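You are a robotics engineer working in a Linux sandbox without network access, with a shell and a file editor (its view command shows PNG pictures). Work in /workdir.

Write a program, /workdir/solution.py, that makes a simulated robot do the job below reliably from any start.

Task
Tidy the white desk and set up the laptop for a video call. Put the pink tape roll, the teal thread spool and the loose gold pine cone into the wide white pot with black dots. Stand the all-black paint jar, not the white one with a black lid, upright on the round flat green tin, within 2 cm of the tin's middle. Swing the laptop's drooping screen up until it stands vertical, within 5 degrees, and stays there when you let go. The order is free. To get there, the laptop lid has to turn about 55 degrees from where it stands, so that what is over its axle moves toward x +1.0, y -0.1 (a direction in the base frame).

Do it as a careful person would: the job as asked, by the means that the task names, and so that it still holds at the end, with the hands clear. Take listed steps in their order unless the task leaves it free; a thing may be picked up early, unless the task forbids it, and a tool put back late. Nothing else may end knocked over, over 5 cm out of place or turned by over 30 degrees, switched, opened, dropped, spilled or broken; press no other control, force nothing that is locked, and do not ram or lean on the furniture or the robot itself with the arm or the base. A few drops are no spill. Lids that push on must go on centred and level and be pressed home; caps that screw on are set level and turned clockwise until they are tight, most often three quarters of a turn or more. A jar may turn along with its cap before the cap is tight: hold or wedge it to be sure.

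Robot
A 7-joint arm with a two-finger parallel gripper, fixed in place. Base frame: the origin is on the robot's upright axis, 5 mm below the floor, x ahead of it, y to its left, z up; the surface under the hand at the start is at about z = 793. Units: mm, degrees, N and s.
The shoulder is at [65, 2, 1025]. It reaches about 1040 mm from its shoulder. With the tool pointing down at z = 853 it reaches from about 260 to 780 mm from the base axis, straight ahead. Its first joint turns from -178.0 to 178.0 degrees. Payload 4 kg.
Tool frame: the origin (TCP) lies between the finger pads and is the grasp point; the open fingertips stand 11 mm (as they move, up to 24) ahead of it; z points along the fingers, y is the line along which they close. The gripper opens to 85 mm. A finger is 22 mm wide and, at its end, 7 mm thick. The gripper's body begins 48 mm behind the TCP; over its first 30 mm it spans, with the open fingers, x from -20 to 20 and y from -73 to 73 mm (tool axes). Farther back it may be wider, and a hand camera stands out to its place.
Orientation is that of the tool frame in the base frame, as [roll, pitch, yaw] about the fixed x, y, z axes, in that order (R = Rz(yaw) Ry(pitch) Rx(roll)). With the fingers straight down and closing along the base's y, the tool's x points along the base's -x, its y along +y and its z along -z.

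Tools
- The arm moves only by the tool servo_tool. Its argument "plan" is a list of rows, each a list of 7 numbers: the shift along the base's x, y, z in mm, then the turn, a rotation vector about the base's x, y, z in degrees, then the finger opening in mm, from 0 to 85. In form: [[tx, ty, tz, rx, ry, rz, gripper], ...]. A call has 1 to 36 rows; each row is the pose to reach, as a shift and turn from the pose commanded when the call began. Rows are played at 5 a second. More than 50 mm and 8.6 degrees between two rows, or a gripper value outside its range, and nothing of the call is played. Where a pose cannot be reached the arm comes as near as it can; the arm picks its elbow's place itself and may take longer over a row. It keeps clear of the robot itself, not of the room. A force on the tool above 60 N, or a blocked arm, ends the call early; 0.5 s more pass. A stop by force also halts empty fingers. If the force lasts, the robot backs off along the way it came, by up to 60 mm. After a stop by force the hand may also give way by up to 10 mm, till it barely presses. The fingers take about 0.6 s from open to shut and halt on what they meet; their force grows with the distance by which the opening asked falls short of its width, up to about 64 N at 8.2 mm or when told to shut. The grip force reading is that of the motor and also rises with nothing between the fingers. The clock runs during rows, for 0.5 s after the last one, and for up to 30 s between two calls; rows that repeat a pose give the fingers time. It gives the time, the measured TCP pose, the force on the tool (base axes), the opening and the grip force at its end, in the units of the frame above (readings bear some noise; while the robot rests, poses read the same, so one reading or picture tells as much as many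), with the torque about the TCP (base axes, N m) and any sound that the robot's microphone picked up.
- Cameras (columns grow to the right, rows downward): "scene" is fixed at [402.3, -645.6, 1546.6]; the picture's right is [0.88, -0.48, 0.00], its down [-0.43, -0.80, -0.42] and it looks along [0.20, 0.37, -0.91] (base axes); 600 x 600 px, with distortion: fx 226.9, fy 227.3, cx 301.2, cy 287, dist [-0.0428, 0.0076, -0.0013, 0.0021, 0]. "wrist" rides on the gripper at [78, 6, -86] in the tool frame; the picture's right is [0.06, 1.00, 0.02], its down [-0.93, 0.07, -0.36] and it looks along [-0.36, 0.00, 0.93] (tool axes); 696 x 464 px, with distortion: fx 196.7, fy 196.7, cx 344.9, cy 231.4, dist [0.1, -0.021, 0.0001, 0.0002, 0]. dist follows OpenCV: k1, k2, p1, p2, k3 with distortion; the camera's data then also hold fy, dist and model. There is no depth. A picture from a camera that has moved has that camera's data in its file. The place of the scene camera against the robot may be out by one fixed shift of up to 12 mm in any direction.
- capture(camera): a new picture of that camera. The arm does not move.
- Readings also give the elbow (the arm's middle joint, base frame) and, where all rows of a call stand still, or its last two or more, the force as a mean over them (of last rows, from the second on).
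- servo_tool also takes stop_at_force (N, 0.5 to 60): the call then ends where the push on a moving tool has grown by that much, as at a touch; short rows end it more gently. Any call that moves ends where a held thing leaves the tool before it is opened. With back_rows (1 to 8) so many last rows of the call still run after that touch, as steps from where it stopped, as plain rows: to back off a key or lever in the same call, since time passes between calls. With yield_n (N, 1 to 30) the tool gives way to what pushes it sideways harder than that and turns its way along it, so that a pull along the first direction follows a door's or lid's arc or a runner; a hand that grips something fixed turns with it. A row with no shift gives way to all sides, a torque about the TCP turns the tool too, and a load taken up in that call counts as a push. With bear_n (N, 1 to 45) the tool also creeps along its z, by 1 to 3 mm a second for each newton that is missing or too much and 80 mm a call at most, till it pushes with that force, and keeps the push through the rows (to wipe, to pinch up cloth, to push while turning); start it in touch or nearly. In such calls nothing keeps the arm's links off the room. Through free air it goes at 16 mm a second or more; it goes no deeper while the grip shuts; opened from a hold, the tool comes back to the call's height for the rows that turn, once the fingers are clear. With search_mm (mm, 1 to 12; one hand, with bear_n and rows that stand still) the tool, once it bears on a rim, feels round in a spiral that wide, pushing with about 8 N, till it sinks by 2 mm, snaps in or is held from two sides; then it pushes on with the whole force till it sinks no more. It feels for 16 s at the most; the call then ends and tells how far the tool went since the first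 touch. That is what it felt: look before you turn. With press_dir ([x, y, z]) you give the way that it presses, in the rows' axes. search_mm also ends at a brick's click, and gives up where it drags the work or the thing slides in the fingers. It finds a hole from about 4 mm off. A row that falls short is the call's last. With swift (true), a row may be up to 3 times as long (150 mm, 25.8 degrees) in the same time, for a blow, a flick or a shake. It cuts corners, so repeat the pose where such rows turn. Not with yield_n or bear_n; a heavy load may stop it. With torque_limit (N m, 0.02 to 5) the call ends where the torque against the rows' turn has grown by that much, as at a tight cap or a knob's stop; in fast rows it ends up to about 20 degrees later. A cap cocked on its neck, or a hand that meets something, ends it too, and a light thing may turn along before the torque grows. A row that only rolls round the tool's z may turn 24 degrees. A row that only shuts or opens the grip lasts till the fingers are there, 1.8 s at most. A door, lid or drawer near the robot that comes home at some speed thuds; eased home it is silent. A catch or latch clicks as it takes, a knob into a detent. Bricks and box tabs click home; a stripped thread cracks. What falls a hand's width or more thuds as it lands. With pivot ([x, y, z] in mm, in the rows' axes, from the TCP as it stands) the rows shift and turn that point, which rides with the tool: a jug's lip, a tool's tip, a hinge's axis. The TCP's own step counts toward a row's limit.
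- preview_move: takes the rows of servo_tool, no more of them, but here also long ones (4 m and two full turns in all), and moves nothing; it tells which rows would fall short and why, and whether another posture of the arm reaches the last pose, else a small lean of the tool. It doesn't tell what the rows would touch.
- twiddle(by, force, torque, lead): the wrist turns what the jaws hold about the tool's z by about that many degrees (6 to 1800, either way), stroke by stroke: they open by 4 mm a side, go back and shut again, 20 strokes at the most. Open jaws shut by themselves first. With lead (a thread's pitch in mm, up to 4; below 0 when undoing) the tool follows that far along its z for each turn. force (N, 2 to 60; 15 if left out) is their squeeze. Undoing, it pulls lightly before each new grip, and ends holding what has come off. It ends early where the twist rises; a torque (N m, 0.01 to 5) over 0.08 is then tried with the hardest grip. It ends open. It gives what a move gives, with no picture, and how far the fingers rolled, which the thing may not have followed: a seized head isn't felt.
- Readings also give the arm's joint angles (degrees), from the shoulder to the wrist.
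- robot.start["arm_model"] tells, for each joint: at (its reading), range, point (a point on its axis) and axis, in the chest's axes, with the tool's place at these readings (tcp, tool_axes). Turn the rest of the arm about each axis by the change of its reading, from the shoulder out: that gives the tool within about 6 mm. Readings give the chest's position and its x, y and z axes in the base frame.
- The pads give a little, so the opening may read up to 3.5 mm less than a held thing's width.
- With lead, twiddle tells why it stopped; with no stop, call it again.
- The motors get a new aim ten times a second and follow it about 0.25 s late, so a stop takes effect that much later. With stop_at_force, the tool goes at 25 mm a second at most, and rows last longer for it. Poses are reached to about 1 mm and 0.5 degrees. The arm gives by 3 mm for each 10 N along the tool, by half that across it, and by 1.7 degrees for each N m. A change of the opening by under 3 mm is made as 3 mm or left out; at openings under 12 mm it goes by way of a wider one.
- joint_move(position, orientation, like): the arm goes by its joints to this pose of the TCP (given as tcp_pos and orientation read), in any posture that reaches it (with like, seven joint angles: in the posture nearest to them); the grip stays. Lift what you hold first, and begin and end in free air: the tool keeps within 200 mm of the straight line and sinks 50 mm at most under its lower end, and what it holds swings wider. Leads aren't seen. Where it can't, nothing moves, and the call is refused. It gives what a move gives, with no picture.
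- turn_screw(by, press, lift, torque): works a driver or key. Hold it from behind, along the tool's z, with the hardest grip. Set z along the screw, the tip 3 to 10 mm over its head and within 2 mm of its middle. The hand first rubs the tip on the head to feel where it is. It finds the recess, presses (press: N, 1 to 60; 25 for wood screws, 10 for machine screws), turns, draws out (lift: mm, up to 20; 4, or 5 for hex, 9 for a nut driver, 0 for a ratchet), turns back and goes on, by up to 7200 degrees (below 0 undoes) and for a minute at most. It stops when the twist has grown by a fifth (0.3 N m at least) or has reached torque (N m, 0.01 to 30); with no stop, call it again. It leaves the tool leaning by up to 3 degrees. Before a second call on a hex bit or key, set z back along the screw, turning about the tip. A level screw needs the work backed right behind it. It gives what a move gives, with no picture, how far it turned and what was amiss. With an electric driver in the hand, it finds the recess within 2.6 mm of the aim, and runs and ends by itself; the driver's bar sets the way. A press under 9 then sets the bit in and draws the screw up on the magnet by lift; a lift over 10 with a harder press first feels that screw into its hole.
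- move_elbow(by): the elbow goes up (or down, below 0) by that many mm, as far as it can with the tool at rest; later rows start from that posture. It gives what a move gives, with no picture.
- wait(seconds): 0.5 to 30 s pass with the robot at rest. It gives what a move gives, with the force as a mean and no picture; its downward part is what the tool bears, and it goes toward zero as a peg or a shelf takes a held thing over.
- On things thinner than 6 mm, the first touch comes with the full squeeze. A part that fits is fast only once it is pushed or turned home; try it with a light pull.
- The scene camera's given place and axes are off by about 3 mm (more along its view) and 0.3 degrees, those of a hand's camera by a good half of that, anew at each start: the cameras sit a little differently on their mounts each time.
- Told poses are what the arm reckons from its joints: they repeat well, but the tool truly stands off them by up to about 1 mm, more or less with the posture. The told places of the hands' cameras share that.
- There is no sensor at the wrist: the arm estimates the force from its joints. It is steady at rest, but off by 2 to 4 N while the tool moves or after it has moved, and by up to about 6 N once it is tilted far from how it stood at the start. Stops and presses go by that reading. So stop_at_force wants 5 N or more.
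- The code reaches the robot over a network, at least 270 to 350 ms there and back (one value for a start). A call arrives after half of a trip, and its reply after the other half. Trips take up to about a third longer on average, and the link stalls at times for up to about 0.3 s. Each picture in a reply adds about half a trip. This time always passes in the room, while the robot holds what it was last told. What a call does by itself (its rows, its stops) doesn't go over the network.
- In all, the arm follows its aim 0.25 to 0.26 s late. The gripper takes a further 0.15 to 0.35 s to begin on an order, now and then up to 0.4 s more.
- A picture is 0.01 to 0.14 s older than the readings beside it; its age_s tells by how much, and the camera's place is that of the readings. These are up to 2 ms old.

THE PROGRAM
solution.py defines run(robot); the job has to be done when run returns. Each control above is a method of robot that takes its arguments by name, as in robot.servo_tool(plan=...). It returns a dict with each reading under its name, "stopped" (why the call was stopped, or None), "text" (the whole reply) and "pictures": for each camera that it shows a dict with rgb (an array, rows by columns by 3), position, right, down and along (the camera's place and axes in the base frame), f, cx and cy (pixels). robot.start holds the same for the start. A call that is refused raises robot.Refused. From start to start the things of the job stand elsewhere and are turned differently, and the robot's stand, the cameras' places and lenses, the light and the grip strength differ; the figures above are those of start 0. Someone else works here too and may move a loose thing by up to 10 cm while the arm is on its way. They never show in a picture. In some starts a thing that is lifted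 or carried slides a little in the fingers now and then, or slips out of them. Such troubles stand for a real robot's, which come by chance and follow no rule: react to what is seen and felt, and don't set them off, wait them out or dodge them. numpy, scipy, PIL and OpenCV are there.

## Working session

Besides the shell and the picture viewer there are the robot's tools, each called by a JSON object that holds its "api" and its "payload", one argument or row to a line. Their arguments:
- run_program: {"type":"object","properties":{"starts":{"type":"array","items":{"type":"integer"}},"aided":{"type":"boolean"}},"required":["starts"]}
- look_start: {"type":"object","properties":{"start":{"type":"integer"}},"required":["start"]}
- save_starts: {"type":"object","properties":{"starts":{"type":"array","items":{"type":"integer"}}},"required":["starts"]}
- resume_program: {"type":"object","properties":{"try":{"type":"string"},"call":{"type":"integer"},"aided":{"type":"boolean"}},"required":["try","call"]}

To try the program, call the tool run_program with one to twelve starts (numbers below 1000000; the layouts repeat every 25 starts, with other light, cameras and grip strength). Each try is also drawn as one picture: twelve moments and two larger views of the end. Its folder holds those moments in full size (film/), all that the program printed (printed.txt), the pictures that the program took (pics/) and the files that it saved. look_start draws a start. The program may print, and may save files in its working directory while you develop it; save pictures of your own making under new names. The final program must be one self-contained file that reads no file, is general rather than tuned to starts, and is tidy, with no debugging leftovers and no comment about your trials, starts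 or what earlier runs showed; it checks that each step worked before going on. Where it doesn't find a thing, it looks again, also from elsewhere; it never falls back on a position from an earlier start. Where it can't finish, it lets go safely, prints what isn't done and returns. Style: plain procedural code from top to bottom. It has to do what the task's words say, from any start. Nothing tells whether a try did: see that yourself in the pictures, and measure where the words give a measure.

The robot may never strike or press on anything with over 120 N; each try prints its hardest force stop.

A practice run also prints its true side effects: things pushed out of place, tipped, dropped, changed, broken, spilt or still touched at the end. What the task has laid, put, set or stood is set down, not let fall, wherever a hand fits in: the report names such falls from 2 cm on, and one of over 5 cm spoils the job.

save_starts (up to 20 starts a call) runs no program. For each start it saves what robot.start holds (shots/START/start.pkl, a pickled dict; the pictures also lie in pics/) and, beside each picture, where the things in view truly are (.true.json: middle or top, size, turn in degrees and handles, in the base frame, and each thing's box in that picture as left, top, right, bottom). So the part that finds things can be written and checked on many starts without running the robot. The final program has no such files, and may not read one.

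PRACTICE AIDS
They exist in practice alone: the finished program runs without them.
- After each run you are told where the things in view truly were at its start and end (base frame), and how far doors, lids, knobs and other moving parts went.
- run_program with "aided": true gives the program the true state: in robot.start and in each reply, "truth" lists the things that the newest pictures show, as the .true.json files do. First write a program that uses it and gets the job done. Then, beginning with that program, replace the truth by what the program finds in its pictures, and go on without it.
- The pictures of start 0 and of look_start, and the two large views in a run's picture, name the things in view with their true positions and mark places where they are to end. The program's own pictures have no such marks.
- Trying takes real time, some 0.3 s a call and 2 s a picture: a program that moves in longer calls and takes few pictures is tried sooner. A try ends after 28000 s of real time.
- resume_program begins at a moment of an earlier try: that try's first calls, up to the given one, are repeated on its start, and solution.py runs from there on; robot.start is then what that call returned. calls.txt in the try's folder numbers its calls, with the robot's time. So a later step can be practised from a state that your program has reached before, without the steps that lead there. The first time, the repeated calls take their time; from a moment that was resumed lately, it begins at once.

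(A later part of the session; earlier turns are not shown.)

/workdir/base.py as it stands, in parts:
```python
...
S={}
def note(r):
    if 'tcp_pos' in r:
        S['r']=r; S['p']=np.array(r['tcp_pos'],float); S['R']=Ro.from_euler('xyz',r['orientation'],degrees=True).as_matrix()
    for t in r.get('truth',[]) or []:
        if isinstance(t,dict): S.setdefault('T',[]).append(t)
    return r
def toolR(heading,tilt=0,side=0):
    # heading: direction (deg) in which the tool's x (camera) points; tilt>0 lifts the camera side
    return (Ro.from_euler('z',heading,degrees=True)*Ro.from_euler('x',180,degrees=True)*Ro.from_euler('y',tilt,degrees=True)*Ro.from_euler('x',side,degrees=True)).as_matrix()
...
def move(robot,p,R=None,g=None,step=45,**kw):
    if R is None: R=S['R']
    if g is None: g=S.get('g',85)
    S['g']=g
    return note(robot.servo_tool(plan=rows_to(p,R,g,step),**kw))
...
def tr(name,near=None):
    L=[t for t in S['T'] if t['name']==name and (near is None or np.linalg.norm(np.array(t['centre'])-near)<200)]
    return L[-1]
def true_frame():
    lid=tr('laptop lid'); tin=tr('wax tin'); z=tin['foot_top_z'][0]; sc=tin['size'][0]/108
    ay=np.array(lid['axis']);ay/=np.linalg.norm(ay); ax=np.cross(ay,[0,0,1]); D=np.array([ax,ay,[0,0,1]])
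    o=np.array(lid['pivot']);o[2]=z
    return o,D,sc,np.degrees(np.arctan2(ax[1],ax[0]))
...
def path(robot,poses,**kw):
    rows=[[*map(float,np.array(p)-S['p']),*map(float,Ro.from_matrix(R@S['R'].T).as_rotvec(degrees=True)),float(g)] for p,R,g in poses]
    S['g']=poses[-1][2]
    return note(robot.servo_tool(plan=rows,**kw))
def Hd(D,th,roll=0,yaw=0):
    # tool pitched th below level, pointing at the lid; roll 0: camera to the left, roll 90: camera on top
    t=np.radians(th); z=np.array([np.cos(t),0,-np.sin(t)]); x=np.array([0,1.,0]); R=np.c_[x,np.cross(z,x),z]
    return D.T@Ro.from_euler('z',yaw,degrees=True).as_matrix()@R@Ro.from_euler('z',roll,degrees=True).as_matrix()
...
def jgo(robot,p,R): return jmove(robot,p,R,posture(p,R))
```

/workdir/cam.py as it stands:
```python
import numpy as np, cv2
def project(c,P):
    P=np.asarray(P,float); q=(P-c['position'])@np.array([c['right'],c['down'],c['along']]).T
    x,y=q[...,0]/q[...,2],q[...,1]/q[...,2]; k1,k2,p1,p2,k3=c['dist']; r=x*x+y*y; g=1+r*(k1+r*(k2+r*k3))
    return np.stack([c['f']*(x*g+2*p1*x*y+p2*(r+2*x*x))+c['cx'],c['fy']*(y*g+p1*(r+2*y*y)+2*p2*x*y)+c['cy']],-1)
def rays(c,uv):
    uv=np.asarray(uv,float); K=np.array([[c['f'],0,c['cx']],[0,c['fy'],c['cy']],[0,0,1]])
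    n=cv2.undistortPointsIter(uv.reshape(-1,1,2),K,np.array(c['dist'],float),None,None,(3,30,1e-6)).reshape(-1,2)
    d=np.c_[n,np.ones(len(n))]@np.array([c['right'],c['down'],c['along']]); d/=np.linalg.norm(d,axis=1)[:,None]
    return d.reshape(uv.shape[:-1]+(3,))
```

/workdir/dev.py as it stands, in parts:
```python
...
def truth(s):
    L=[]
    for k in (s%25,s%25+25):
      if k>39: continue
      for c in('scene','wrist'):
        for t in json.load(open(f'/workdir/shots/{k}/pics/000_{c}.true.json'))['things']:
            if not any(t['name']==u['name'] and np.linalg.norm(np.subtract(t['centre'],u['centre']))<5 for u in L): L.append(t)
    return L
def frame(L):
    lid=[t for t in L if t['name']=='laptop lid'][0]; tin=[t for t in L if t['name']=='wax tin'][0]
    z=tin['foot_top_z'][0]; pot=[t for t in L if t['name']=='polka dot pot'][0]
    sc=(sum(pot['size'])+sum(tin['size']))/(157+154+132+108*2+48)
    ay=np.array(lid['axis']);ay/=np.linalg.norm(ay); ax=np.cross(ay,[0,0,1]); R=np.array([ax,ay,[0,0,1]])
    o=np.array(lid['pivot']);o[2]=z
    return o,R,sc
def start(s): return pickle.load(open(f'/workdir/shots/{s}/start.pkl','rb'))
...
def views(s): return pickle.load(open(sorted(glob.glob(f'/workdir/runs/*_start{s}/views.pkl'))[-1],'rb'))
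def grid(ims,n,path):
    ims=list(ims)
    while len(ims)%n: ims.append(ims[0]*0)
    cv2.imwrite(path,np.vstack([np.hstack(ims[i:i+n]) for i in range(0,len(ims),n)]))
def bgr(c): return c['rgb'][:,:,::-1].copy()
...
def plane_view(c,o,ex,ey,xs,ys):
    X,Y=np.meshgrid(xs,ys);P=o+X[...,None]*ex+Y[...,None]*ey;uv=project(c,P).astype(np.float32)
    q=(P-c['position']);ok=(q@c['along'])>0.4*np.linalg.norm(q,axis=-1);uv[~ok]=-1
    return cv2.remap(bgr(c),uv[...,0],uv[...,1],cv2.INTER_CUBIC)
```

```bash
cd /workdir && cp solution.py exp_lever.py && cat base.py > solution.py && cat >> solution.py <<'EOF'
def run(robot):
    r=note(robot.start)
    o,D0,sc,yaw0=true_frame(); piv0=np.array(tr('laptop lid')['pivot']); L=284*sc
    y0=70*sc; rb=167*sc; V={}
    pt=np.array([0,0,24.])
    def shot(n):
        c=robot.capture(camera='wrist')['pictures']['wrist']; c['lid']=tr('laptop lid'); V[n]=c
    def st(n,show=True):
        D=true_frame()[1]
        t=tr('laptop lid'); z=D@S['R'][:,2]; tip=D@(S['p']+S['R']@pt-t['pivot']); th=np.arctan2(-z[2],z[0]); a=np.radians(t['now'])
        e=np.array([L*np.cos(a)+tip[0],L*np.sin(a)-tip[2]]); l=e@[np.cos(th),np.sin(th)]; w=e@[-np.sin(th),np.cos(th)]
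        F=D@S['r']['ft_force']; T=D@(S['r']['torque']+np.cross(-S['R']@pt/1000,S['r']['ft_force']))
        if show or S['r']['stopped']: print(n,'th %.1f a %.1f l %.0f w %.1f'%(np.degrees(th),t['now'],l,w),tip.round(1),(D@(t['pivot']-piv0)).round().astype(int)[:2],F.round().astype(int),'T',T,(S['r']['stopped'] or '')[11:40])
        return t['now'],l
    jgo(robot,np.array([420,-140,1180])@D0,toolR(yaw0,30)); shot('home'); move(robot,S['p'],None,0)
    for roll,wc,end in((-40,60,196),(55,112,290)):
        o,D,sc,yaw=true_frame(); piv=np.array(tr('laptop lid')['pivot']); a=np.radians(tr('laptop lid')['now']); E=L*np.array([np.cos(a),np.sin(a)])
        T0=piv+np.array([-rb,y0,0])@D; az=np.degrees(np.arctan2(T0[1]-1.3,T0[0]-60)); U=np.array([np.cos(np.radians(az)),np.sin(np.radians(az)),0]); AX=np.cross([0,0,1],U)
        def pose(u,h,th):
            R=Hd(D,th,roll,az-yaw); return T0+U*(rb-u)/(U@D[0])+[0,0,h]-R@pt,R,0
        e=E-[rb,11]; d=np.linalg.norm(e); th0=np.degrees(np.arctan2(e[1],e[0])-np.arcsin(wc/d)); l0=np.sqrt(d*d-wc*wc)
        way=[]
        for f in np.linspace(0,1,16):
            th=88+(th0-88)*f**1.5; t=np.radians(th); q=E+np.array([np.sin(t),-np.cos(t)])*(wc+15*(1-f*f))-l0*f*np.array([np.cos(t),np.sin(t)])
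            way.append(pose(q[0],max(q[1],11),th))
        move(robot,*way[0],step=30); jgo(robot,*way[0][:2]); st('pre',0)
        path(robot,way[1:]); st('in')
        kw=dict(bear_n=45,press_dir=[0,0,-1])
        def turn(step,n):
            rows=[[0,0,0,*map(float,AX*step/n*(i+1)),0] for i in range(n)]
            note(robot.servo_tool(plan=rows,pivot=[float(x) for x in S['R']@pt],**kw))
        note(robot.servo_tool(plan=[[0,0,0,0,0,0,0]]*8,**kw)); nb=0
        for k in range(40):
            turn(4,4)
            an,l=st(k,end>200); nb+=bool(S['r']['stopped'])
            if an>86 or l>end or nb>1: break
        st('end'); turn(-10,5); note(robot.servo_tool(plan=[[0,0,8.*i,0,0,0,0] for i in(1,2,3,4)])); st('off',0)
        move(robot,S['p']+[0,0,100]-U*90,toolR(az,0)@Ro.from_euler('z',roll-90,degrees=True).as_matrix())
    for n,(x,y,z,t) in dict(top=(-250,0,130,10),topl=(-250,150,90,10),topr=(-250,-170,90,10),far=(-380,0,200,45),farl=(-400,250,200,45),farr=(-400,-300,200,45)).items():
        move(robot,piv+np.array([x,y,z])@D,toolR(yaw,t),85,step=30); shot(n)
    pickle.dump(V,open('views.pkl','wb'))
EOF
```

```text
(no output)
```

{"api": "run_program", "payload": {
  "starts": [0],
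  "aided": true
}}

```text
start 0: the program ran to its end; ended at 102 s after 51 calls; force stops 0; side effects: none; picture: runs/019_start0/film.png
truly, at the start (base frame, mm): paper tape roll middle [416.0, 48.0, 801.0], turned 151.0 degrees; polka dot pot middle [432.0, -683.0, 858.0], turned 84.0 degrees; thread spool middle [372.0, 181.0, 822.0], turned 11.0 degrees; pine cone middle [494.0, 121.0, 826.0], turned 2.0 degrees; chalk paint pot middle [444.0, 203.0, 832.0], turned 153.0 degrees; wax tin middle [546.0, 240.0, 817.0], turned -107.0 degrees; laptop lid middle [636.0, -223.0, 974.0], turned to 35.0 degrees (shut 0.0, open 125.0); note slip middle [403.0, -81.0, 793.0], its own corners [[362.0, -15.0, 793.0], [360.0, -146.0, 793.0], [444.0, -147.0, 793.0], [446.0, -16.0, 793.0]], 100% lying open
truly, at the end (base frame, mm): paper tape roll middle [416.0, 48.0, 801.0], turned 151.0 degrees; polka dot pot middle [432.0, -683.0, 858.0], turned 84.0 degrees; thread spool middle [372.0, 181.0, 822.0], turned 11.0 degrees; pine cone middle [494.0, 121.0, 826.0], turned 2.0 degrees; chalk paint pot middle [444.0, 203.0, 832.0], turned 153.0 degrees; wax tin middle [546.0, 240.0, 817.0], turned -107.0 degrees; laptop lid middle [721.0, -229.0, 1031.0], turned to 77.1 degrees (shut 0.0, open 125.0); paper tape roll middle [204.0, -498.0, 853.0], turned -91.0 degrees; laptop power key middle [487.0, -395.0, 889.0], slid to -0.0 (shut 0.0, open 3.0); computer mouse middle [379.0, -525.0, 809.0], turned -79.0 degrees; bead jar middle [515.0, -506.0, 844.0], turned -146.0 degrees; note slip middle [398.0, -375.0, 793.0], its own corners [[348.0, -315.0, 793.0], [364.0, -445.0, 793.0], [447.0, -435.0, 793.0], [431.0, -305.0, 793.0]], 100%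 lying open; clear tub middle [54.0, -517.0, 876.0], turned -50.0 degrees; note slip middle [400.0, -228.0, 793.0], its own corners [[355.0, -165.0, 793.0], [362.0, -296.0, 793.0], [446.0, -291.0, 793.0], [439.0, -160.0, 793.0]], 100% lying open; paint brush middle [694.0, -651.0, 946.0], turned -72.0 degrees; paint brush middle [701.0, -633.0, 942.0], turned -92.0 degrees
truly, parts that move: laptop lid turns from 0 (shut) to 125 (open) degrees: 35 at the start, 34.9 to 77.1 on the way, 77.1 at the end; laptop power key slides from 0 (shut) to 3 (open) mm: -0 at the start, -0 to -0 on the way, -0 at the end
in th 45.8 a 35.0 l 155 w 59.0 [-167.    70.6   11.1] [0 0] [1 1 0] T [ 0.  -0.1 -0.1] 
end th 69.1 a 45.4 l 202 w 39.6 [-164.2   68.5   -0.6] [ 6 -1] [-5  0 45] T [ 0.2 -0.9  0.1] 
in th 45.8 a 45.4 l 159 w 110.8 [-167.9   69.7   10.8] [1 2] [0 0 1] T [ 0.  -0.2  0.1] 
0 th 46.3 a 45.3 l 166 w 113.5 [-167.5   69.6    3.7] [6 0] [-9  1 44] T [0.  0.1 0. ] 
1 th 50.7 a 45.3 l 174 w 100.3 [-166.9   69.4    3.4] [6 0] [-8  1 45] T [-0.1  0.3 -0. ] 
2 th 55.1 a 45.2 l 183 w 86.1 [-166.2   69.2    2.4] [6 0] [-8  1 46] T [0.1 0.3 0. ] 
3 th 57.4 a 46.2 l 188 w 83.4 [-165.8   69.1    2. ] [6 0] [-9  1 44] T [-0.1 -0.8  0.1] 
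4 th 61.1 a 48.3 l 195 w 81.8 [-166.2   69.1    1.4] [7 0] [-8  1 45] T [-0.3 -0.6  0.1] 
5 th 65.4 a 50.9 l 205 w 79.3 [-165.7   69.     0.6] [7 0] [-6  1 44] T [ 0.  -0.6  0.2] 
6 th 68.9 a 52.9 l 213 w 76.1 [-165.6   68.7   -0.1] [7 0] [-6  0 45] T [ 0.1 -0.7  0. ] 
7 th 73.2 a 55.3 l 223 w 71.2 [-165.1   68.7   -0.9] [7 0] [-5  0 46] T [ 0.  -0.7 -0. ] 
8 th 77.3 a 57.9 l 233 w 66.9 [-164.8   68.6   -1.5] [7 0] [-4  0 44] T [-0.1 -0.7 -0. ] 
9 th 81.6 a 60.5 l 243 w 61.0 [-164.7   68.5   -2.4] [7 0] [-2  0 44] T [ 0.  -0.9  0.1] 
10 th 85.6 a 62.9 l 253 w 55.1 [-164.7   68.5   -3.4] [7 0] [-1  0 44] T [ 0.1 -0.7  0.1] 
11 th 89.2 a 65.3 l 261 w 49.8 [-164.6   68.4   -3.9] [7 0] [-1  0 46] T [-0.1 -0.9 -0.1] 
12 th 91.8 a 67.0 l 267 w 45.6 [-164.8   68.4   -3.8] [7 0] [-4  0 45] T [-0.  -1.8 -0.1] 
13 th 96.0 a 70.0 l 275 w 38.8 [-164.4   68.5   -3. ] [7 0] [-2 -1 46] T [ 0.1 -1.5 -0.2] 
14 th 101.8 a 77.1 l 293 w 42.2 [-164.5   68.6   -1.6] [7 0] [ 3 -3 47] T [ 0.4 -0.5 -0.1] 
end th 101.8 a 77.1 l 293 w 42.2 [-164.5   68.6   -1.6] [7 0] [ 3 -3 47] T [ 0.4 -0.5 -0.1]
```

```bash
cd /workdir && python3 -c "
from dev import *
V=views(0)
grid([bgr(V[k]) for k in ['top','topl','topr','far','farl','farr']],2,'v/a.png')
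ims=[]
for k in ('topl','topr'):
    c=V[k];t=c['lid'];ay=np.array(t['axis']);ay/=np.linalg.norm(ay);ax=np.cross(ay,[0,0,1])
    im=plane_view(c,np.array(t['pivot'])+[0,0,-3],-ay,-ax,np.arange(-240,240,0.5),np.arange(-20,320,0.5))
    im=(255*(im/255.)**0.55).astype(np.uint8)
    for y in range(-240,240,20): cv2.line(im,(2*(y+240),0),(2*(y+240),12 if y%100 else 25),(0,0,255))
    for x in range(-20,320,20): cv2.line(im,(0,2*(x+20)),(12 if x%100 else 25,2*(x+20)),(0,0,255))
    ims.append(im)
grid(ims,1,'v/b.png')
"
```

```text
(no output)
```

View /workdir/v/a.png

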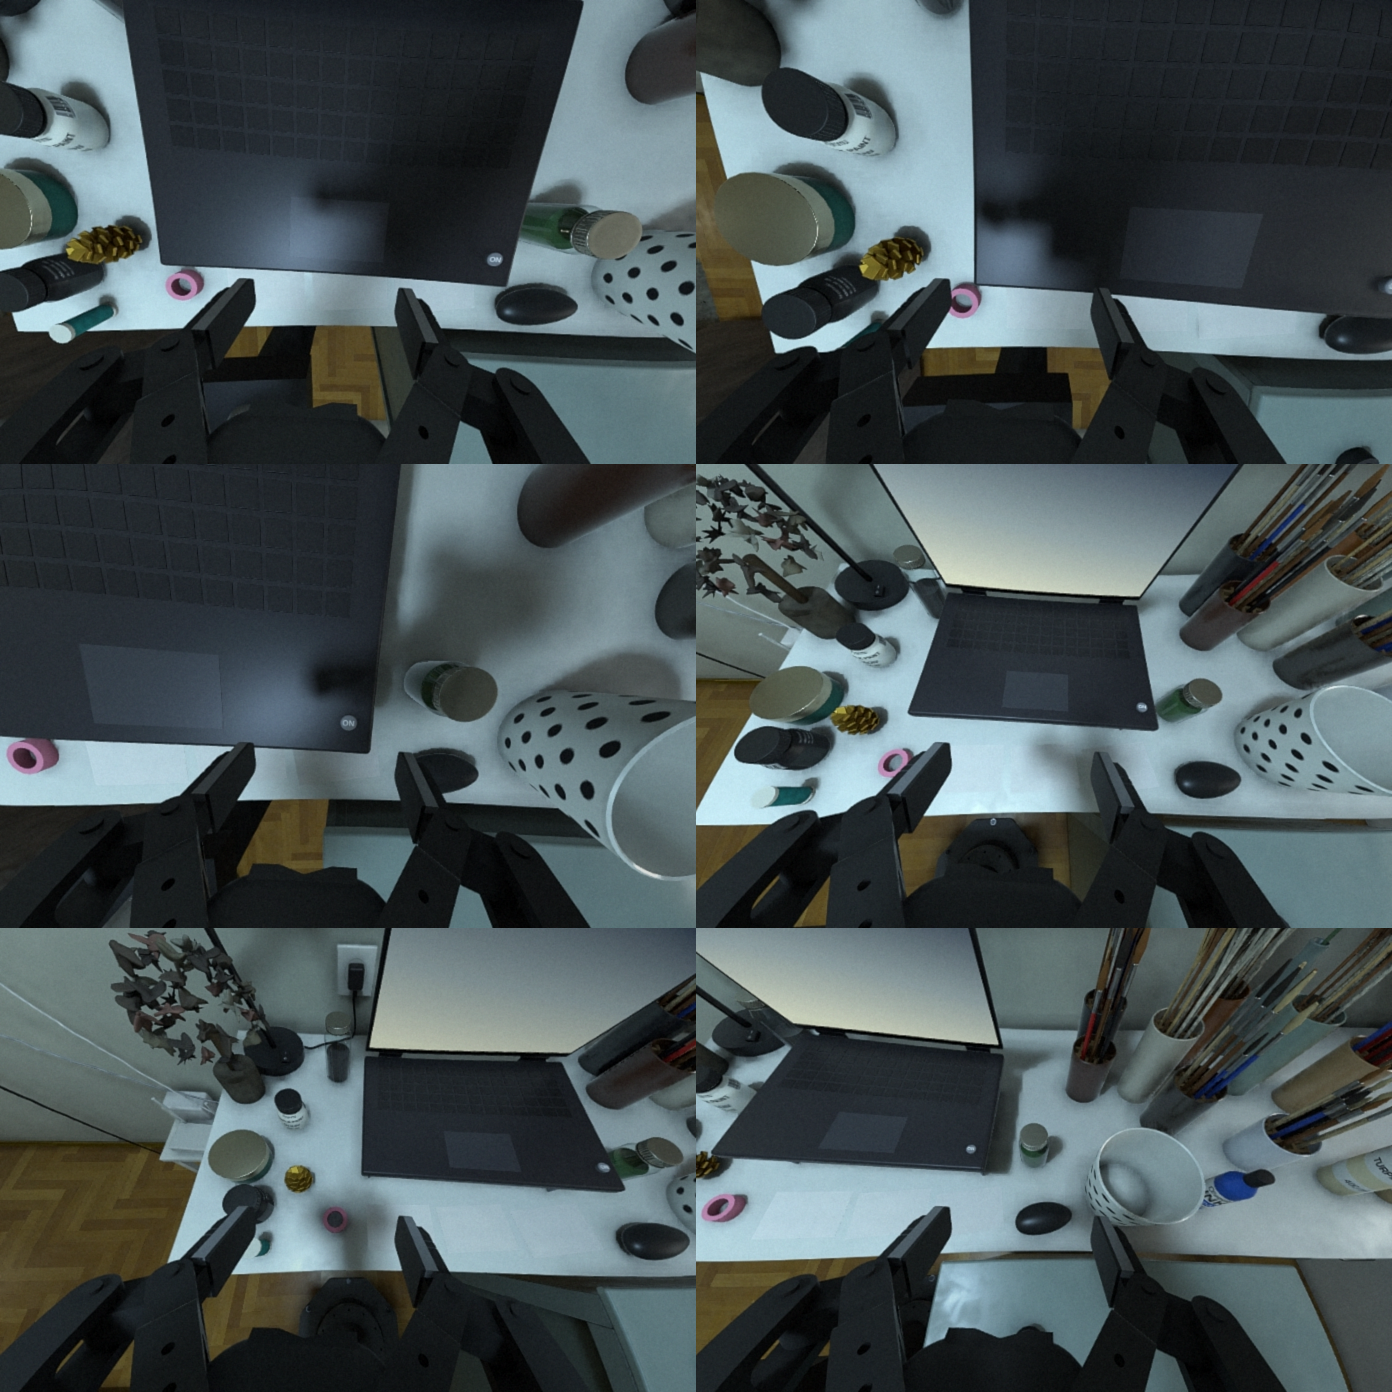

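View /workdir/v/b.png

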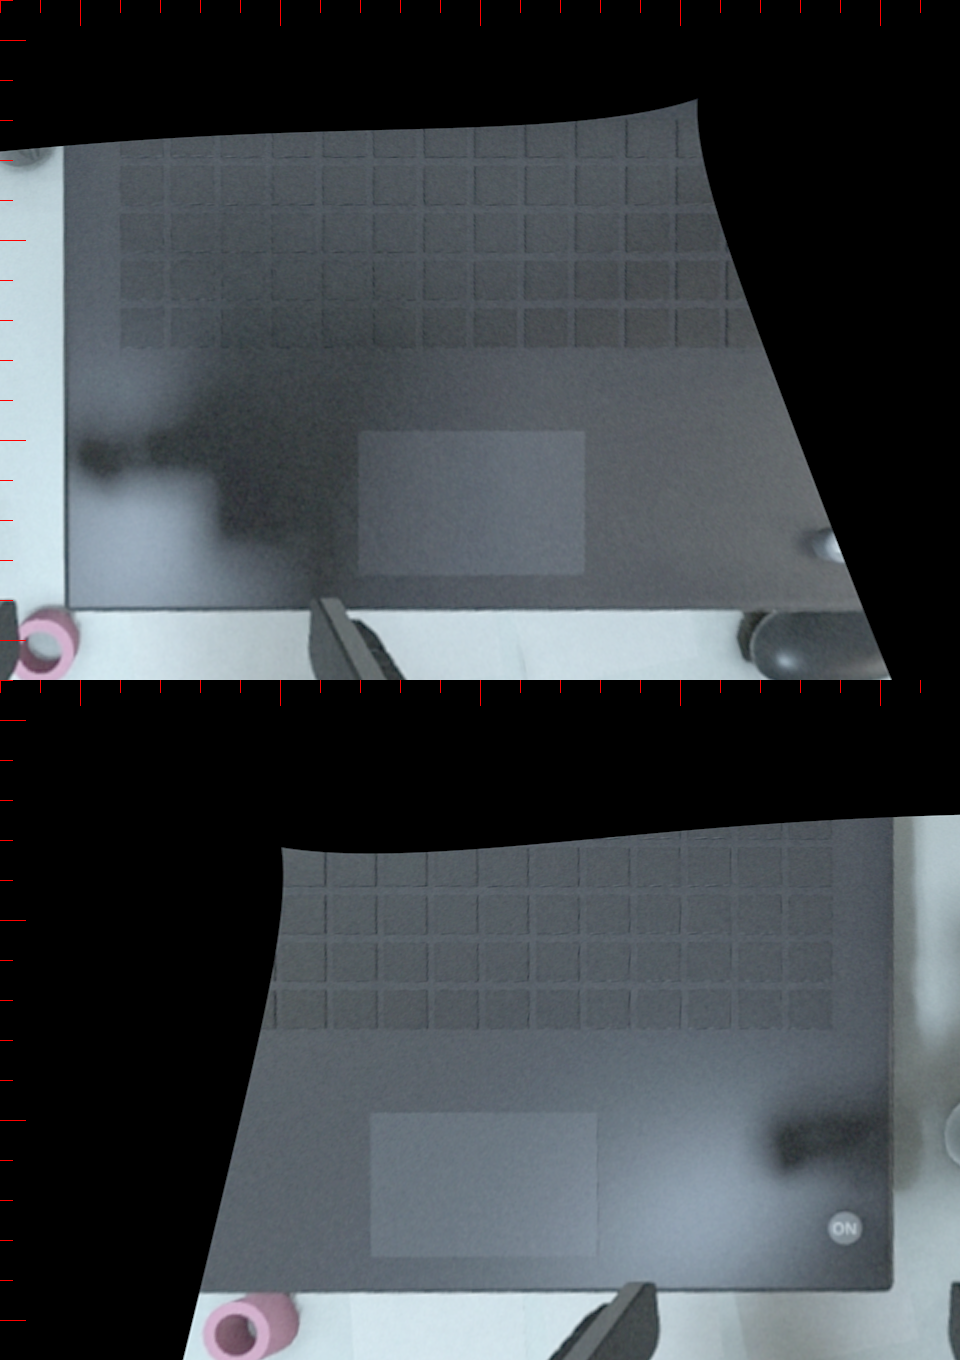

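```bash
cd /workdir && python3 -c "
from dev import *
ims=[]
for s in (0,1,2,5,7,10,12,13,16,20,25,31):
    c=start(s)['pictures']['scene'];o,D,sc=frame(truth(s))
    C=o+np.array([-115,245,480])*sc@D
    im=cv2.resize(bgr(c),None,fx=3,fy=3,interpolation=cv2.INTER_CUBIC); im=(255*(im/255.)**0.7).astype(np.uint8)
    v=C-c['position'];v/=np.linalg.norm(v);a=np.cross(v,[0,0,1]);a/=np.linalg.norm(a);b=np.cross(v,a)
    t=np.linspace(0,6.3,40)[:,None]
    cv2.polylines(im,[(project(c,C+70*sc*(np.cos(t)*a+np.sin(t)*b))*3+1).astype(np.int32)],0,(0,0,255))
    u=(project(c,C)*3).astype(int);im=cv2.copyMakeBorder(im,400,400,400,400,0)
    x=im[u[1]+240:u[1]+560,u[0]+240:u[0]+560].copy();cv2.putText(x,str(s)+str((D@(c['position']-o)/sc).astype(int)),(5,15),0,0.5,(0,255,255));ims.append(x)
grid(ims,4,'v/a.png')
"
```

```text
(no output)
```

View /workdir/v/a.png

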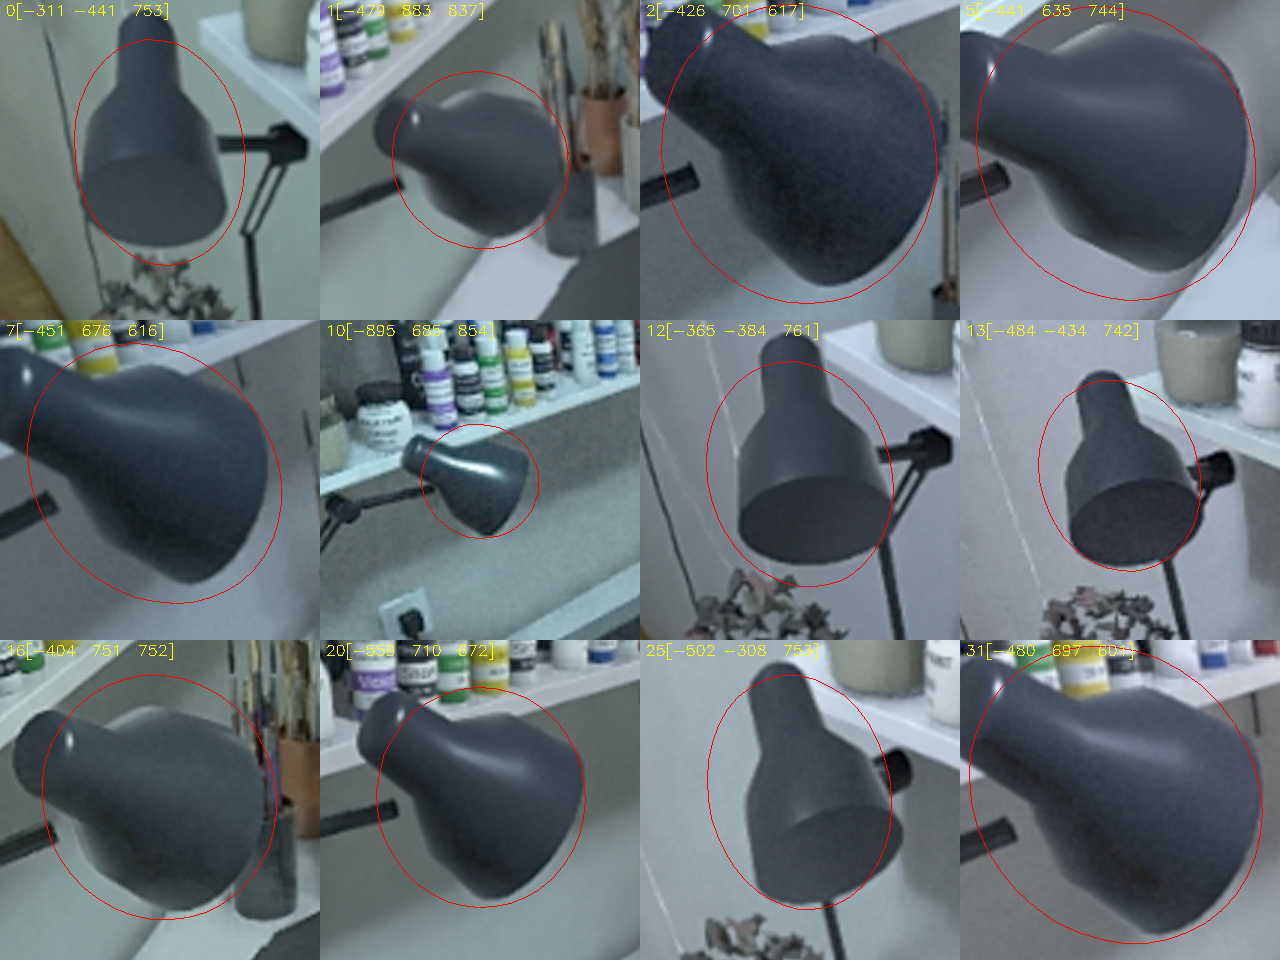

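```bash
cd /workdir && cat base.py > solution.py && cat >> solution.py <<'EOF'
TIP=np.array([0,0,24.])
def rot(axis,deg): return Ro.from_rotvec(np.array(axis,float)*deg,degrees=True).as_matrix()
def run(robot):
    r=note(robot.start)
    o,D0,sc,yaw0=true_frame(); piv0=np.array(tr('laptop lid')['pivot']); L=284*sc
    def st(n,show=True):
        D=true_frame()[1]
        t=tr('laptop lid'); z=D@S['R'][:,2]; tip=D@(S['p']+S['R']@TIP-t['pivot']); th=np.arctan2(-z[2],z[0]); a=np.radians(t['now'])
        F=D@S['r']['ft_force']; T=D@(S['r']['torque']+np.cross(-S['R']@TIP/1000,S['r']['ft_force']))
        if show or S['r']['stopped']: print(n,'th %.1f a %.1f'%(np.degrees(th),t['now']),tip.round().astype(int),(D0@(t['pivot']-piv0)).round().astype(int),'yaw %.1f'%(true_frame()[3]-yaw0),F.round().astype(int),'T %.1f'%(T[1]),np.round(S['r']['joint angles']).astype(int)[2:6],(S['r']['stopped'] or '')[11:40])
        return np.degrees(th)
    jgo(robot,np.array([420,-140,1180])@D0,toolR(yaw0,30)); move(robot,S['p'],None,0)
    for kind in 'ABC':
        o,D,sc,yaw=true_frame(); piv=np.array(tr('laptop lid')['pivot']); a=np.radians(tr('laptop lid')['now']); E=L*np.array([np.cos(a),np.sin(a)])
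        rb,y0,head,lean,wc={'A':(170*sc,80*sc,130,0,60),'B':(170*sc,80*sc,60,0,88),'C':(110,192*sc,35,18,0)}[kind]
        if kind=='C':
            for rb in range(120,65,-5):
                th1=90+np.degrees(np.arcsin(rb/np.hypot(175,84.4))-np.arctan2(84.4,175))
                w=piv+np.array([-rb-317*np.cos(np.radians(th1)),y0-103,317*np.sin(np.radians(th1))])@D
                if np.linalg.norm(w-[60,0,1025])<715: break
        T0=piv+np.array([-rb,y0,0])@D; az=yaw if lean else np.degrees(np.arctan2(T0[1]-1.3,T0[0]-60)); U=np.array([np.cos(np.radians(az)),np.sin(np.radians(az)),0]); AX=np.cross([0,0,1],U)
        def pose(u,h,th):
            R=rot(AX,th-90)@rot(U,lean)@toolR(az+head); return T0+U*(rb-u)/(U@D[0])+[0,0,h]-R@TIP,R,0
        if kind=='C':
            th0=np.degrees(a+np.arcsin((rb*np.sin(a)-20)/np.hypot(175,84.4))-np.arctan2(84.4,175))
            way=[pose(rb+120*(1-f),11+60*(1-f),th0) for f in np.linspace(0,1,12)]
        else:
            e=E-[rb,11]; d=np.linalg.norm(e); th0=np.degrees(np.arctan2(e[1],e[0])-np.arcsin(wc/d)); l0=np.sqrt(d*d-wc*wc)
            way=[]
            for f in np.linspace(0,1,16):
                th=88+(th0-88)*f**1.5; t=np.radians(th); q=E+np.array([np.sin(t),-np.cos(t)])*(wc+15*(1-f*f))-l0*f*np.array([np.cos(t),np.sin(t)])
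                way.append(pose(q[0],max(q[1],11),th))
            l,w=(208,38) if kind=='A' else (244,48)
            d=np.hypot(l,w); th1=np.degrees(np.arccos((L*L-d*d-rb*rb)/(2*d*rb))-np.arctan2(w,l))+3
        move(robot,*way[0],step=30); st('pre',0)
        path(robot,way[1:]); st('in')
        kw=dict(bear_n=45,press_dir=[0,0,-1])
        def turn(angs):
            note(robot.servo_tool(plan=[[0,0,0,*map(float,AX*x),0] for x in angs],pivot=[float(x) for x in S['R']@TIP],**kw))
        note(robot.servo_tool(plan=[[0,0,0,0,0,0,0]]*8,**kw)); st('bear',0)
        if kind=='C':
            turn(np.linspace(0,th1-th0,25)[1:]); lag=th1-st('cmd %.1f'%th1)
            if S['r']['stopped']: note(robot.servo_tool(plan=[[0,0,0,0,0,0,0]]*8,**kw)); lag*=2
            turn(list(np.linspace(0,lag,11)[1:])+[lag]*1+list(lag-np.linspace(0,lag+6,6)[1:]))
        else:
            d=th1-th0; turn(list(np.linspace(0,d,30)[1:])+[d]+list(d-np.linspace(0,15,7)[1:]))
        st('end')
        if kind=='B':
            pull=30+(tr('laptop lid')['pivot']-piv0)@D0[0]
            note(robot.servo_tool(plan=[[*map(float,-D0[0]*pull*f),0,0,0,0] for f in np.linspace(0,1,11)[1:]],**kw)); st('drag')
        note(robot.servo_tool(plan=[[0,0,7.*i,0,0,0,0] for i in(1,2,3,4,5)])); st('off',0)
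        move(robot,S['p']+[0,0,60]-U*70,step=20); st('out',0)
    st('final')
EOF
```

```text
(no output)
```

{"api": "run_program", "payload": {
  "starts": [100,6,25],
  "aided": true
}}

```text
start 100: the program ran to its end; ended at 81 s after 23 calls; force stops 1, the hardest at 66 N; side effects: none; picture: runs/020_start100/film.png
truly, at the start (base frame, mm): paper tape roll middle [416.0, 48.0, 801.0], turned 151.0 degrees; polka dot pot middle [432.0, -683.0, 858.0], turned 84.0 degrees; thread spool middle [372.0, 181.0, 822.0], turned 11.0 degrees; pine cone middle [494.0, 121.0, 826.0], turned 2.0 degrees; chalk paint pot middle [444.0, 203.0, 832.0], turned 153.0 degrees; wax tin middle [546.0, 240.0, 817.0], turned -107.0 degrees; laptop lid middle [636.0, -223.0, 974.0], turned to 35.0 degrees (shut 0.0, open 125.0); note slip middle [403.0, -81.0, 793.0], its own corners [[362.0, -15.0, 793.0], [360.0, -146.0, 793.0], [444.0, -147.0, 793.0], [446.0, -16.0, 793.0]], 100% lying open; laptop middle [610.0, -221.0, 879.0], turned -95.0 degrees; note slip middle [400.0, -228.0, 793.0], its own corners [[355.0, -165.0, 793.0], [362.0, -296.0, 793.0], [446.0, -291.0, 793.0], [439.0, -160.0, 793.0]], 100% lying open; laptop riser middle [608.0, -221.0, 831.0], turned -95.0 degrees; laptop power key middle [485.0, -395.0, 889.0], slid to -0.0 (shut 0.0, open 3.0)
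truly, at the end (base frame, mm): paper tape roll middle [416.0, 48.0, 801.0], turned 151.0 degrees; polka dot pot middle [432.0, -683.0, 858.0], turned 84.0 degrees; thread spool middle [372.0, 181.0, 822.0], turned 11.0 degrees; pine cone middle [494.0, 121.0, 826.0], turned 2.0 degrees; chalk paint pot middle [444.0, 203.0, 832.0], turned 153.0 degrees; wax tin middle [546.0, 240.0, 817.0], turned -107.0 degrees; laptop lid middle [760.0, -234.0, 1035.0], turned to 89.0 degrees (shut 0.0, open 125.0); laptop middle [620.0, -222.0, 879.0], turned -95.0 degrees; chalk paint pot middle [656.0, 146.0, 832.0], turned -91.0 degrees; bead jar middle [801.0, 38.0, 865.0], turned -74.0 degrees; note slip middle [403.0, -81.0, 793.0], its own corners [[362.0, -15.0, 793.0], [360.0, -146.0, 793.0], [444.0, -147.0, 793.0], [446.0, -16.0, 793.0]], 100% lying open; note slip middle [400.0, -228.0, 793.0], its own corners [[355.0, -165.0, 793.0], [362.0, -296.0, 793.0], [446.0, -291.0, 793.0], [439.0, -160.0, 793.0]], 100% lying open; arm lamp middle [772.0, 117.0, 1069.0], turned -91.0 degrees; arm lamp switch middle [830.0, 174.0, 824.0], turned to -9.0 degrees (shut -9.0, open 9.0); pine cone topiary middle [745.0, 271.0, 925.0], turned -77.0 degrees; laptop power key middle [495.0, -395.0, 889.0], slid to -0.0 (shut 0.0, open 3.0)
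truly, parts that move: laptop lid turns from 0 (shut) to 125 (open) degrees: 35 at the start, 35 to 89 on the way, 89 at the end; laptop power key slides from 0 (shut) to 3 (open) mm: -0 at the start, -0 to -0 on the way, -0 at the end; arm lamp switch turns from -9 (shut) to 9 (open) degrees: -9 at the start, -9 to -9 on the way, -9 at the end
in th 46.5 a 35.0 [-170   79   11] [0 0 0] yaw 0.0 [ 2 -1 -1] T 0.3 [  6 128   8 -14] 
end th 58.6 a 43.1 [-176   80    1] [15 -4  0] yaw -0.6 [ 0 -1 44] T 0.7 [ -7 113  12  11] 
in th 50.7 a 43.1 [-170   79   11] [11 -2  0] yaw 0.0 [ 2 -1  0] T 0.5 [  1 121   5  -4] 
end th 70.6 a 57.4 [-169   78   -1] [21 -6  0] yaw -1.8 [ 4  1 45] T 0.8 [-4 96  5 34] 
drag th 70.2 a 57.3 [-169   77   -1] [-22  -1   0] yaw 0.0 [10  1 47] T 0.7 [ -4 106   5  29] 
in th 56.4 a 57.3 [-120  192   10] [-32   3   0] yaw 1.1 [2 1 1] T 0.7 [-27 112 -44  18] 
cmd 102.4 th 92.2 a 82.1 [-116  192   -1] [-26   2   0] yaw 0.6 [2 2 5] T 0.4 [  2  68 -19  74] row 24: the arm was blocked (
end th 107.4 a 89.0 [-138  189   -1] [10  1  0] yaw 0.0 [0 1 1] T 0.1 [  3  34 -18 103] row 13: the force on the tool
final th 107.4 a 89.0 [-208  188   93] [10  1  0] yaw 0.0 [2 1 1] T 0.3 [  2  50 -17 104]

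start 6: the program ran to its end; ended at 78 s after 22 calls; force stops 1, the hardest at 67 N; side effects: none; picture: runs/020_start6/film.png
truly, at the start (base frame, mm): paper tape roll middle [400.0, 7.0, 789.0], turned -127.0 degrees; polka dot pot middle [404.0, -703.0, 847.0], turned -171.0 degrees; thread spool middle [550.0, 107.0, 810.0], turned 3.0 degrees; pine cone middle [475.0, 50.0, 815.0], turned -154.0 degrees; chalk paint pot middle [407.0, 192.0, 820.0], turned 67.0 degrees; wax tin middle [552.0, 198.0, 805.0], turned -5.0 degrees; laptop lid middle [631.0, -256.0, 963.0], turned to 35.0 degrees (shut 0.0, open 125.0)
truly, at the end (base frame, mm): paper tape roll middle [400.0, 7.0, 789.0], turned -127.0 degrees; polka dot pot middle [404.0, -703.0, 847.0], turned -171.0 degrees; thread spool middle [550.0, 107.0, 810.0], turned 3.0 degrees; pine cone middle [475.0, 50.0, 815.0], turned -154.0 degrees; chalk paint pot middle [407.0, 192.0, 820.0], turned 67.0 degrees; wax tin middle [552.0, 198.0, 805.0], turned -5.0 degrees; laptop lid middle [741.0, -280.0, 1023.0], turned to 87.0 degrees (shut 0.0, open 125.0); laptop middle [609.0, -254.0, 868.0], turned -101.0 degrees; laptop riser middle [603.0, -251.0, 820.0], turned -101.0 degrees; chalk paint pot middle [686.0, 107.0, 820.0], turned -97.0 degrees; bead jar middle [814.0, 1.0, 853.0], turned -79.0 degrees; note slip middle [413.0, -92.0, 782.0], its own corners [[379.0, -22.0, 781.0], [364.0, -152.0, 781.0], [447.0, -161.0, 782.0], [462.0, -32.0, 781.0]], 100% lying open; note slip middle [396.0, -237.0, 782.0], its own corners [[357.0, -170.0, 781.0], [351.0, -300.0, 781.0], [435.0, -304.0, 782.0], [441.0, -174.0, 782.0]], 100% lying open; arm lamp middle [797.0,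 68.0, 1056.0], turned -97.0 degrees; arm lamp switch middle [860.0, 118.0, 812.0], turned to -9.0 degrees (shut -9.0, open 9.0); arm lamp plug middle [978.0, -74.0, 917.0], turned -97.0 degrees
truly, parts that move: laptop lid turns from 0 (shut) to 125 (open) degrees: 35 at the start, 35 to 87 on the way, 87 at the end; laptop power key slides from 0 (shut) to 3 (open) mm: -0 at the start, -0 to -0 on the way, -0 at the end; arm lamp switch turns from -9 (shut) to 9 (open) degrees: -9 at the start, -9 to -9 on the way, -9 at the end
in th 46.2 a 35.0 [-169   79   11] [0 0 0] yaw 0.0 [-2  1  0] T -0.4 [ 10 127  13 -16] 
end th 59.5 a 43.9 [-172   78    0] [13 -3  0] yaw -1.1 [-4 -2 46] T 0.3 [ -8 111  18  12] 
in th 51.8 a 43.9 [-169   79   11] [ 8 -1  0] yaw -0.6 [0 1 0] T -0.1 [  1 119   6  -2] 
end th 71.3 a 58.3 [-166   80   -3] [18 -5  0] yaw -1.7 [ 4  2 45] T 0.3 [-5 94  6 35] 
drag th 70.5 a 58.2 [-165   81   -2] [-23  -1   0] yaw 0.0 [-1  0  1] T -0.1 [ -6 104   6  29] row 10: the arm was blocked (
in th 57.8 a 58.2 [-120  191   11] [-23  -1   0] yaw 0.0 [-2 -2  1] T -0.4 [-26 108 -35  16] 
cmd 102.4 th 93.8 a 82.4 [-118  190   -3] [-14  -3   0] yaw -0.6 [-16   0  45] T -4.6 [  0  59 -18  77] 
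end th 99.8 a 87.0 [-121  189   -3] [ 3 -4  0] yaw 0.0 [-2  0  5] T -0.5 [  1  44 -17  90] row 12: the force on the tool
final th 100.7 a 87.0 [-195  188   90] [ 4 -3  0] yaw -0.6 [-1  0  0] T -0.1 [  0  57 -16  93]

start 25: the program ran to its end; ended at 83 s after 23 calls; force stops 0; side effects: laptop was pushed out of place; picture: runs/020_start25/film.png
truly, at the start (base frame, mm): paper tape roll middle [416.0, 48.0, 801.0], turned 151.0 degrees; polka dot pot middle [432.0, -683.0, 858.0], turned 84.0 degrees; thread spool middle [372.0, 181.0, 822.0], turned 11.0 degrees; pine cone middle [494.0, 121.0, 826.0], turned 2.0 degrees; chalk paint pot middle [444.0, 203.0, 832.0], turned 153.0 degrees; wax tin middle [546.0, 240.0, 817.0], turned -107.0 degrees; laptop lid middle [636.0, -223.0, 974.0], turned to 35.0 degrees (shut 0.0, open 125.0); chalk paint pot middle [656.0, 146.0, 832.0], turned -91.0 degrees
truly, at the end (base frame, mm): paper tape roll middle [416.0, 48.0, 801.0], turned 151.0 degrees; polka dot pot middle [432.0, -683.0, 858.0], turned 84.0 degrees; thread spool middle [372.0, 181.0, 822.0], turned 11.0 degrees; pine cone middle [494.0, 121.0, 826.0], turned 2.0 degrees; chalk paint pot middle [444.0, 203.0, 832.0], turned 153.0 degrees; wax tin middle [546.0, 240.0, 817.0], turned -107.0 degrees; laptop lid middle [792.0, -252.0, 1032.0], turned to 79.5 degrees (shut 0.0, open 125.0); laptop middle [679.0, -221.0, 879.0], turned -106.0 degrees; bead jar middle [801.0, 38.0, 865.0], turned -74.0 degrees; laptop riser middle [609.0, -221.0, 831.0], turned -95.0 degrees; chalk paint pot middle [656.0, 146.0, 832.0], turned -91.0 degrees; arm lamp middle [772.0, 117.0, 1069.0], turned -91.0 degrees; note slip middle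 [403.0, -81.0, 793.0], its own corners [[362.0, -15.0, 793.0], [360.0, -146.0, 793.0], [444.0, -147.0, 793.0], [446.0, -16.0, 793.0]], 100% lying open; pine cone topiary middle [745.0, 271.0, 925.0], turned -77.0 degrees; arm lamp cord middle [933.0, 35.0, 819.0]; laptop power key middle [524.0, -368.0, 889.0], slid to -0.0 (shut 0.0, open 3.0)
truly, parts that move: laptop lid turns from 0 (shut) to 125 (open) degrees: 35 at the start, 35 to 79.6 on the way, 79.5 at the end; laptop power key slides from 0 (shut) to 3 (open) mm: -0 at the start, -0 to -0 on the way, -0 at the end; arm lamp switch turns from -9 (shut) to 9 (open) degrees: -9 at the start, -9 to -9 on the way, -9 at the end
in th 46.5 a 35.0 [-171   80   11] [0 0 0] yaw 0.0 [ 0 -1 -1] T -0.1 [  7 128  11 -14] 
end th 60.0 a 44.5 [-168   81    1] [ 4 -2  0] yaw 0.0 [-9 -1 47] T 0.5 [ -8 112  15  13] 
in th 53.0 a 44.4 [-170   81   11] [ 4 -2  0] yaw 0.0 [1 0 1] T 0.2 [  0 120   7   0] 
end th 71.6 a 57.7 [-171   79   -2] [10 -4  0] yaw -1.2 [-6  2 46] T 0.2 [-6 98  6 35] 
drag th 64.5 a 57.7 [-170   79    0] [ 9 -4  0] yaw -1.2 [0 0 1] T 0.1 [ -6 107   6  22] row 10: the arm was blocked (
in th 57.0 a 57.7 [-120  192   11] [ 9 -4  0] yaw -1.2 [-1  0  0] T -0.1 [-24 104 -32  19] 
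cmd 102.4 th 91.2 a 79.5 [-121  190    0] [23 -7  0] yaw -2.9 [-6 -1  0] T -0.9 [ -2  54 -17  78] row 24: the arm was blocked (
end th 102.6 a 79.5 [-160  182    8] [ 67 -19   0] yaw -10.6 [-2  0  1] T -0.3 [ -1   5 -17 112] row 8: the arm was blocked (h
final th 103.6 a 79.5 [-236  170  102] [ 67 -19   0] yaw -10.6 [ 0 -2  0] T -0.1 [-14  36  -7 104]
```

```bash
cd /workdir && python3 - <<'EOF'
s=open('solution.py').read()
i=s.index("        kw=dict(bear_n=45")
s=s[:i]+'''        def load(): return float(np.clip(36+(pitch()-50)*0.5,36,45))
        def pitch():
            z=S['R'][:,2]; return np.degrees(np.arctan2(-z[2],z@U))
        def tip(): return S['p']+S['R']@TIP
        def nudge(deg,sh,P):
            note(robot.servo_tool(plan=[[*map(float,sh*f),*map(float,AX*deg*f),0] for f in (.5,1)],pivot=[float(x) for x in S['R']@TIP],bear_n=P,press_dir=[0,0,-1]))
        note(robot.servo_tool(plan=[[0,0,0,0,0,0,0]]*6,bear_n=load(),press_dir=[0,0,-1])); st('bear',0)
        tot=0; sht=np.zeros(3)
        if kind!='C': th1-=6
        for k in range(60):
            left=th1-pitch()
            if left<0.5: break
            sh=np.clip((T0-tip())*[1,1,0]*0.6,-3,3); d=min(2,left); tot+=d; sht+=sh
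            nudge(d,sh,load()); st('%d lag %.1f sh %.0f'%(k,th0+tot-pitch(),sht@U),kind=='C' and k%3==0)
        st('end lag %.1f sh %.0f'%(th0+tot-pitch(),sht@U))
        for k in range(5): nudge(-3,-sht/5,load()-3*k); st('back',0)
        st('backed')
        if kind=='B':
            goal=tip()-D0[0]*(25+(tr('laptop lid')['pivot']-piv0)@D0[0])
            for k in range(16):
                left=(tip()-goal)@D0[0]
                if left<2: break
                nudge(0,-D0[0]*min(left,4),30); st('drag',k%3==0)
        note(robot.servo_tool(plan=[[0,0,7.*i,0,0,0,0] for i in(1,2,3,4,5)])); st('off',0)
        move(robot,S['p']+[0,0,60]-U*70,step=20); st('out',0)
    st('final')
'''
s=s.replace("range(120,65,-5)","range(110,65,-5)").replace("move(robot,*way[0],step=30); st('pre',0)","move(robot,*way[0],step=30)\n        if kind!='C': jgo(robot,*way[0][:2])")
open('solution.py','w').write(s)
EOF
```

```text
(no output)
```

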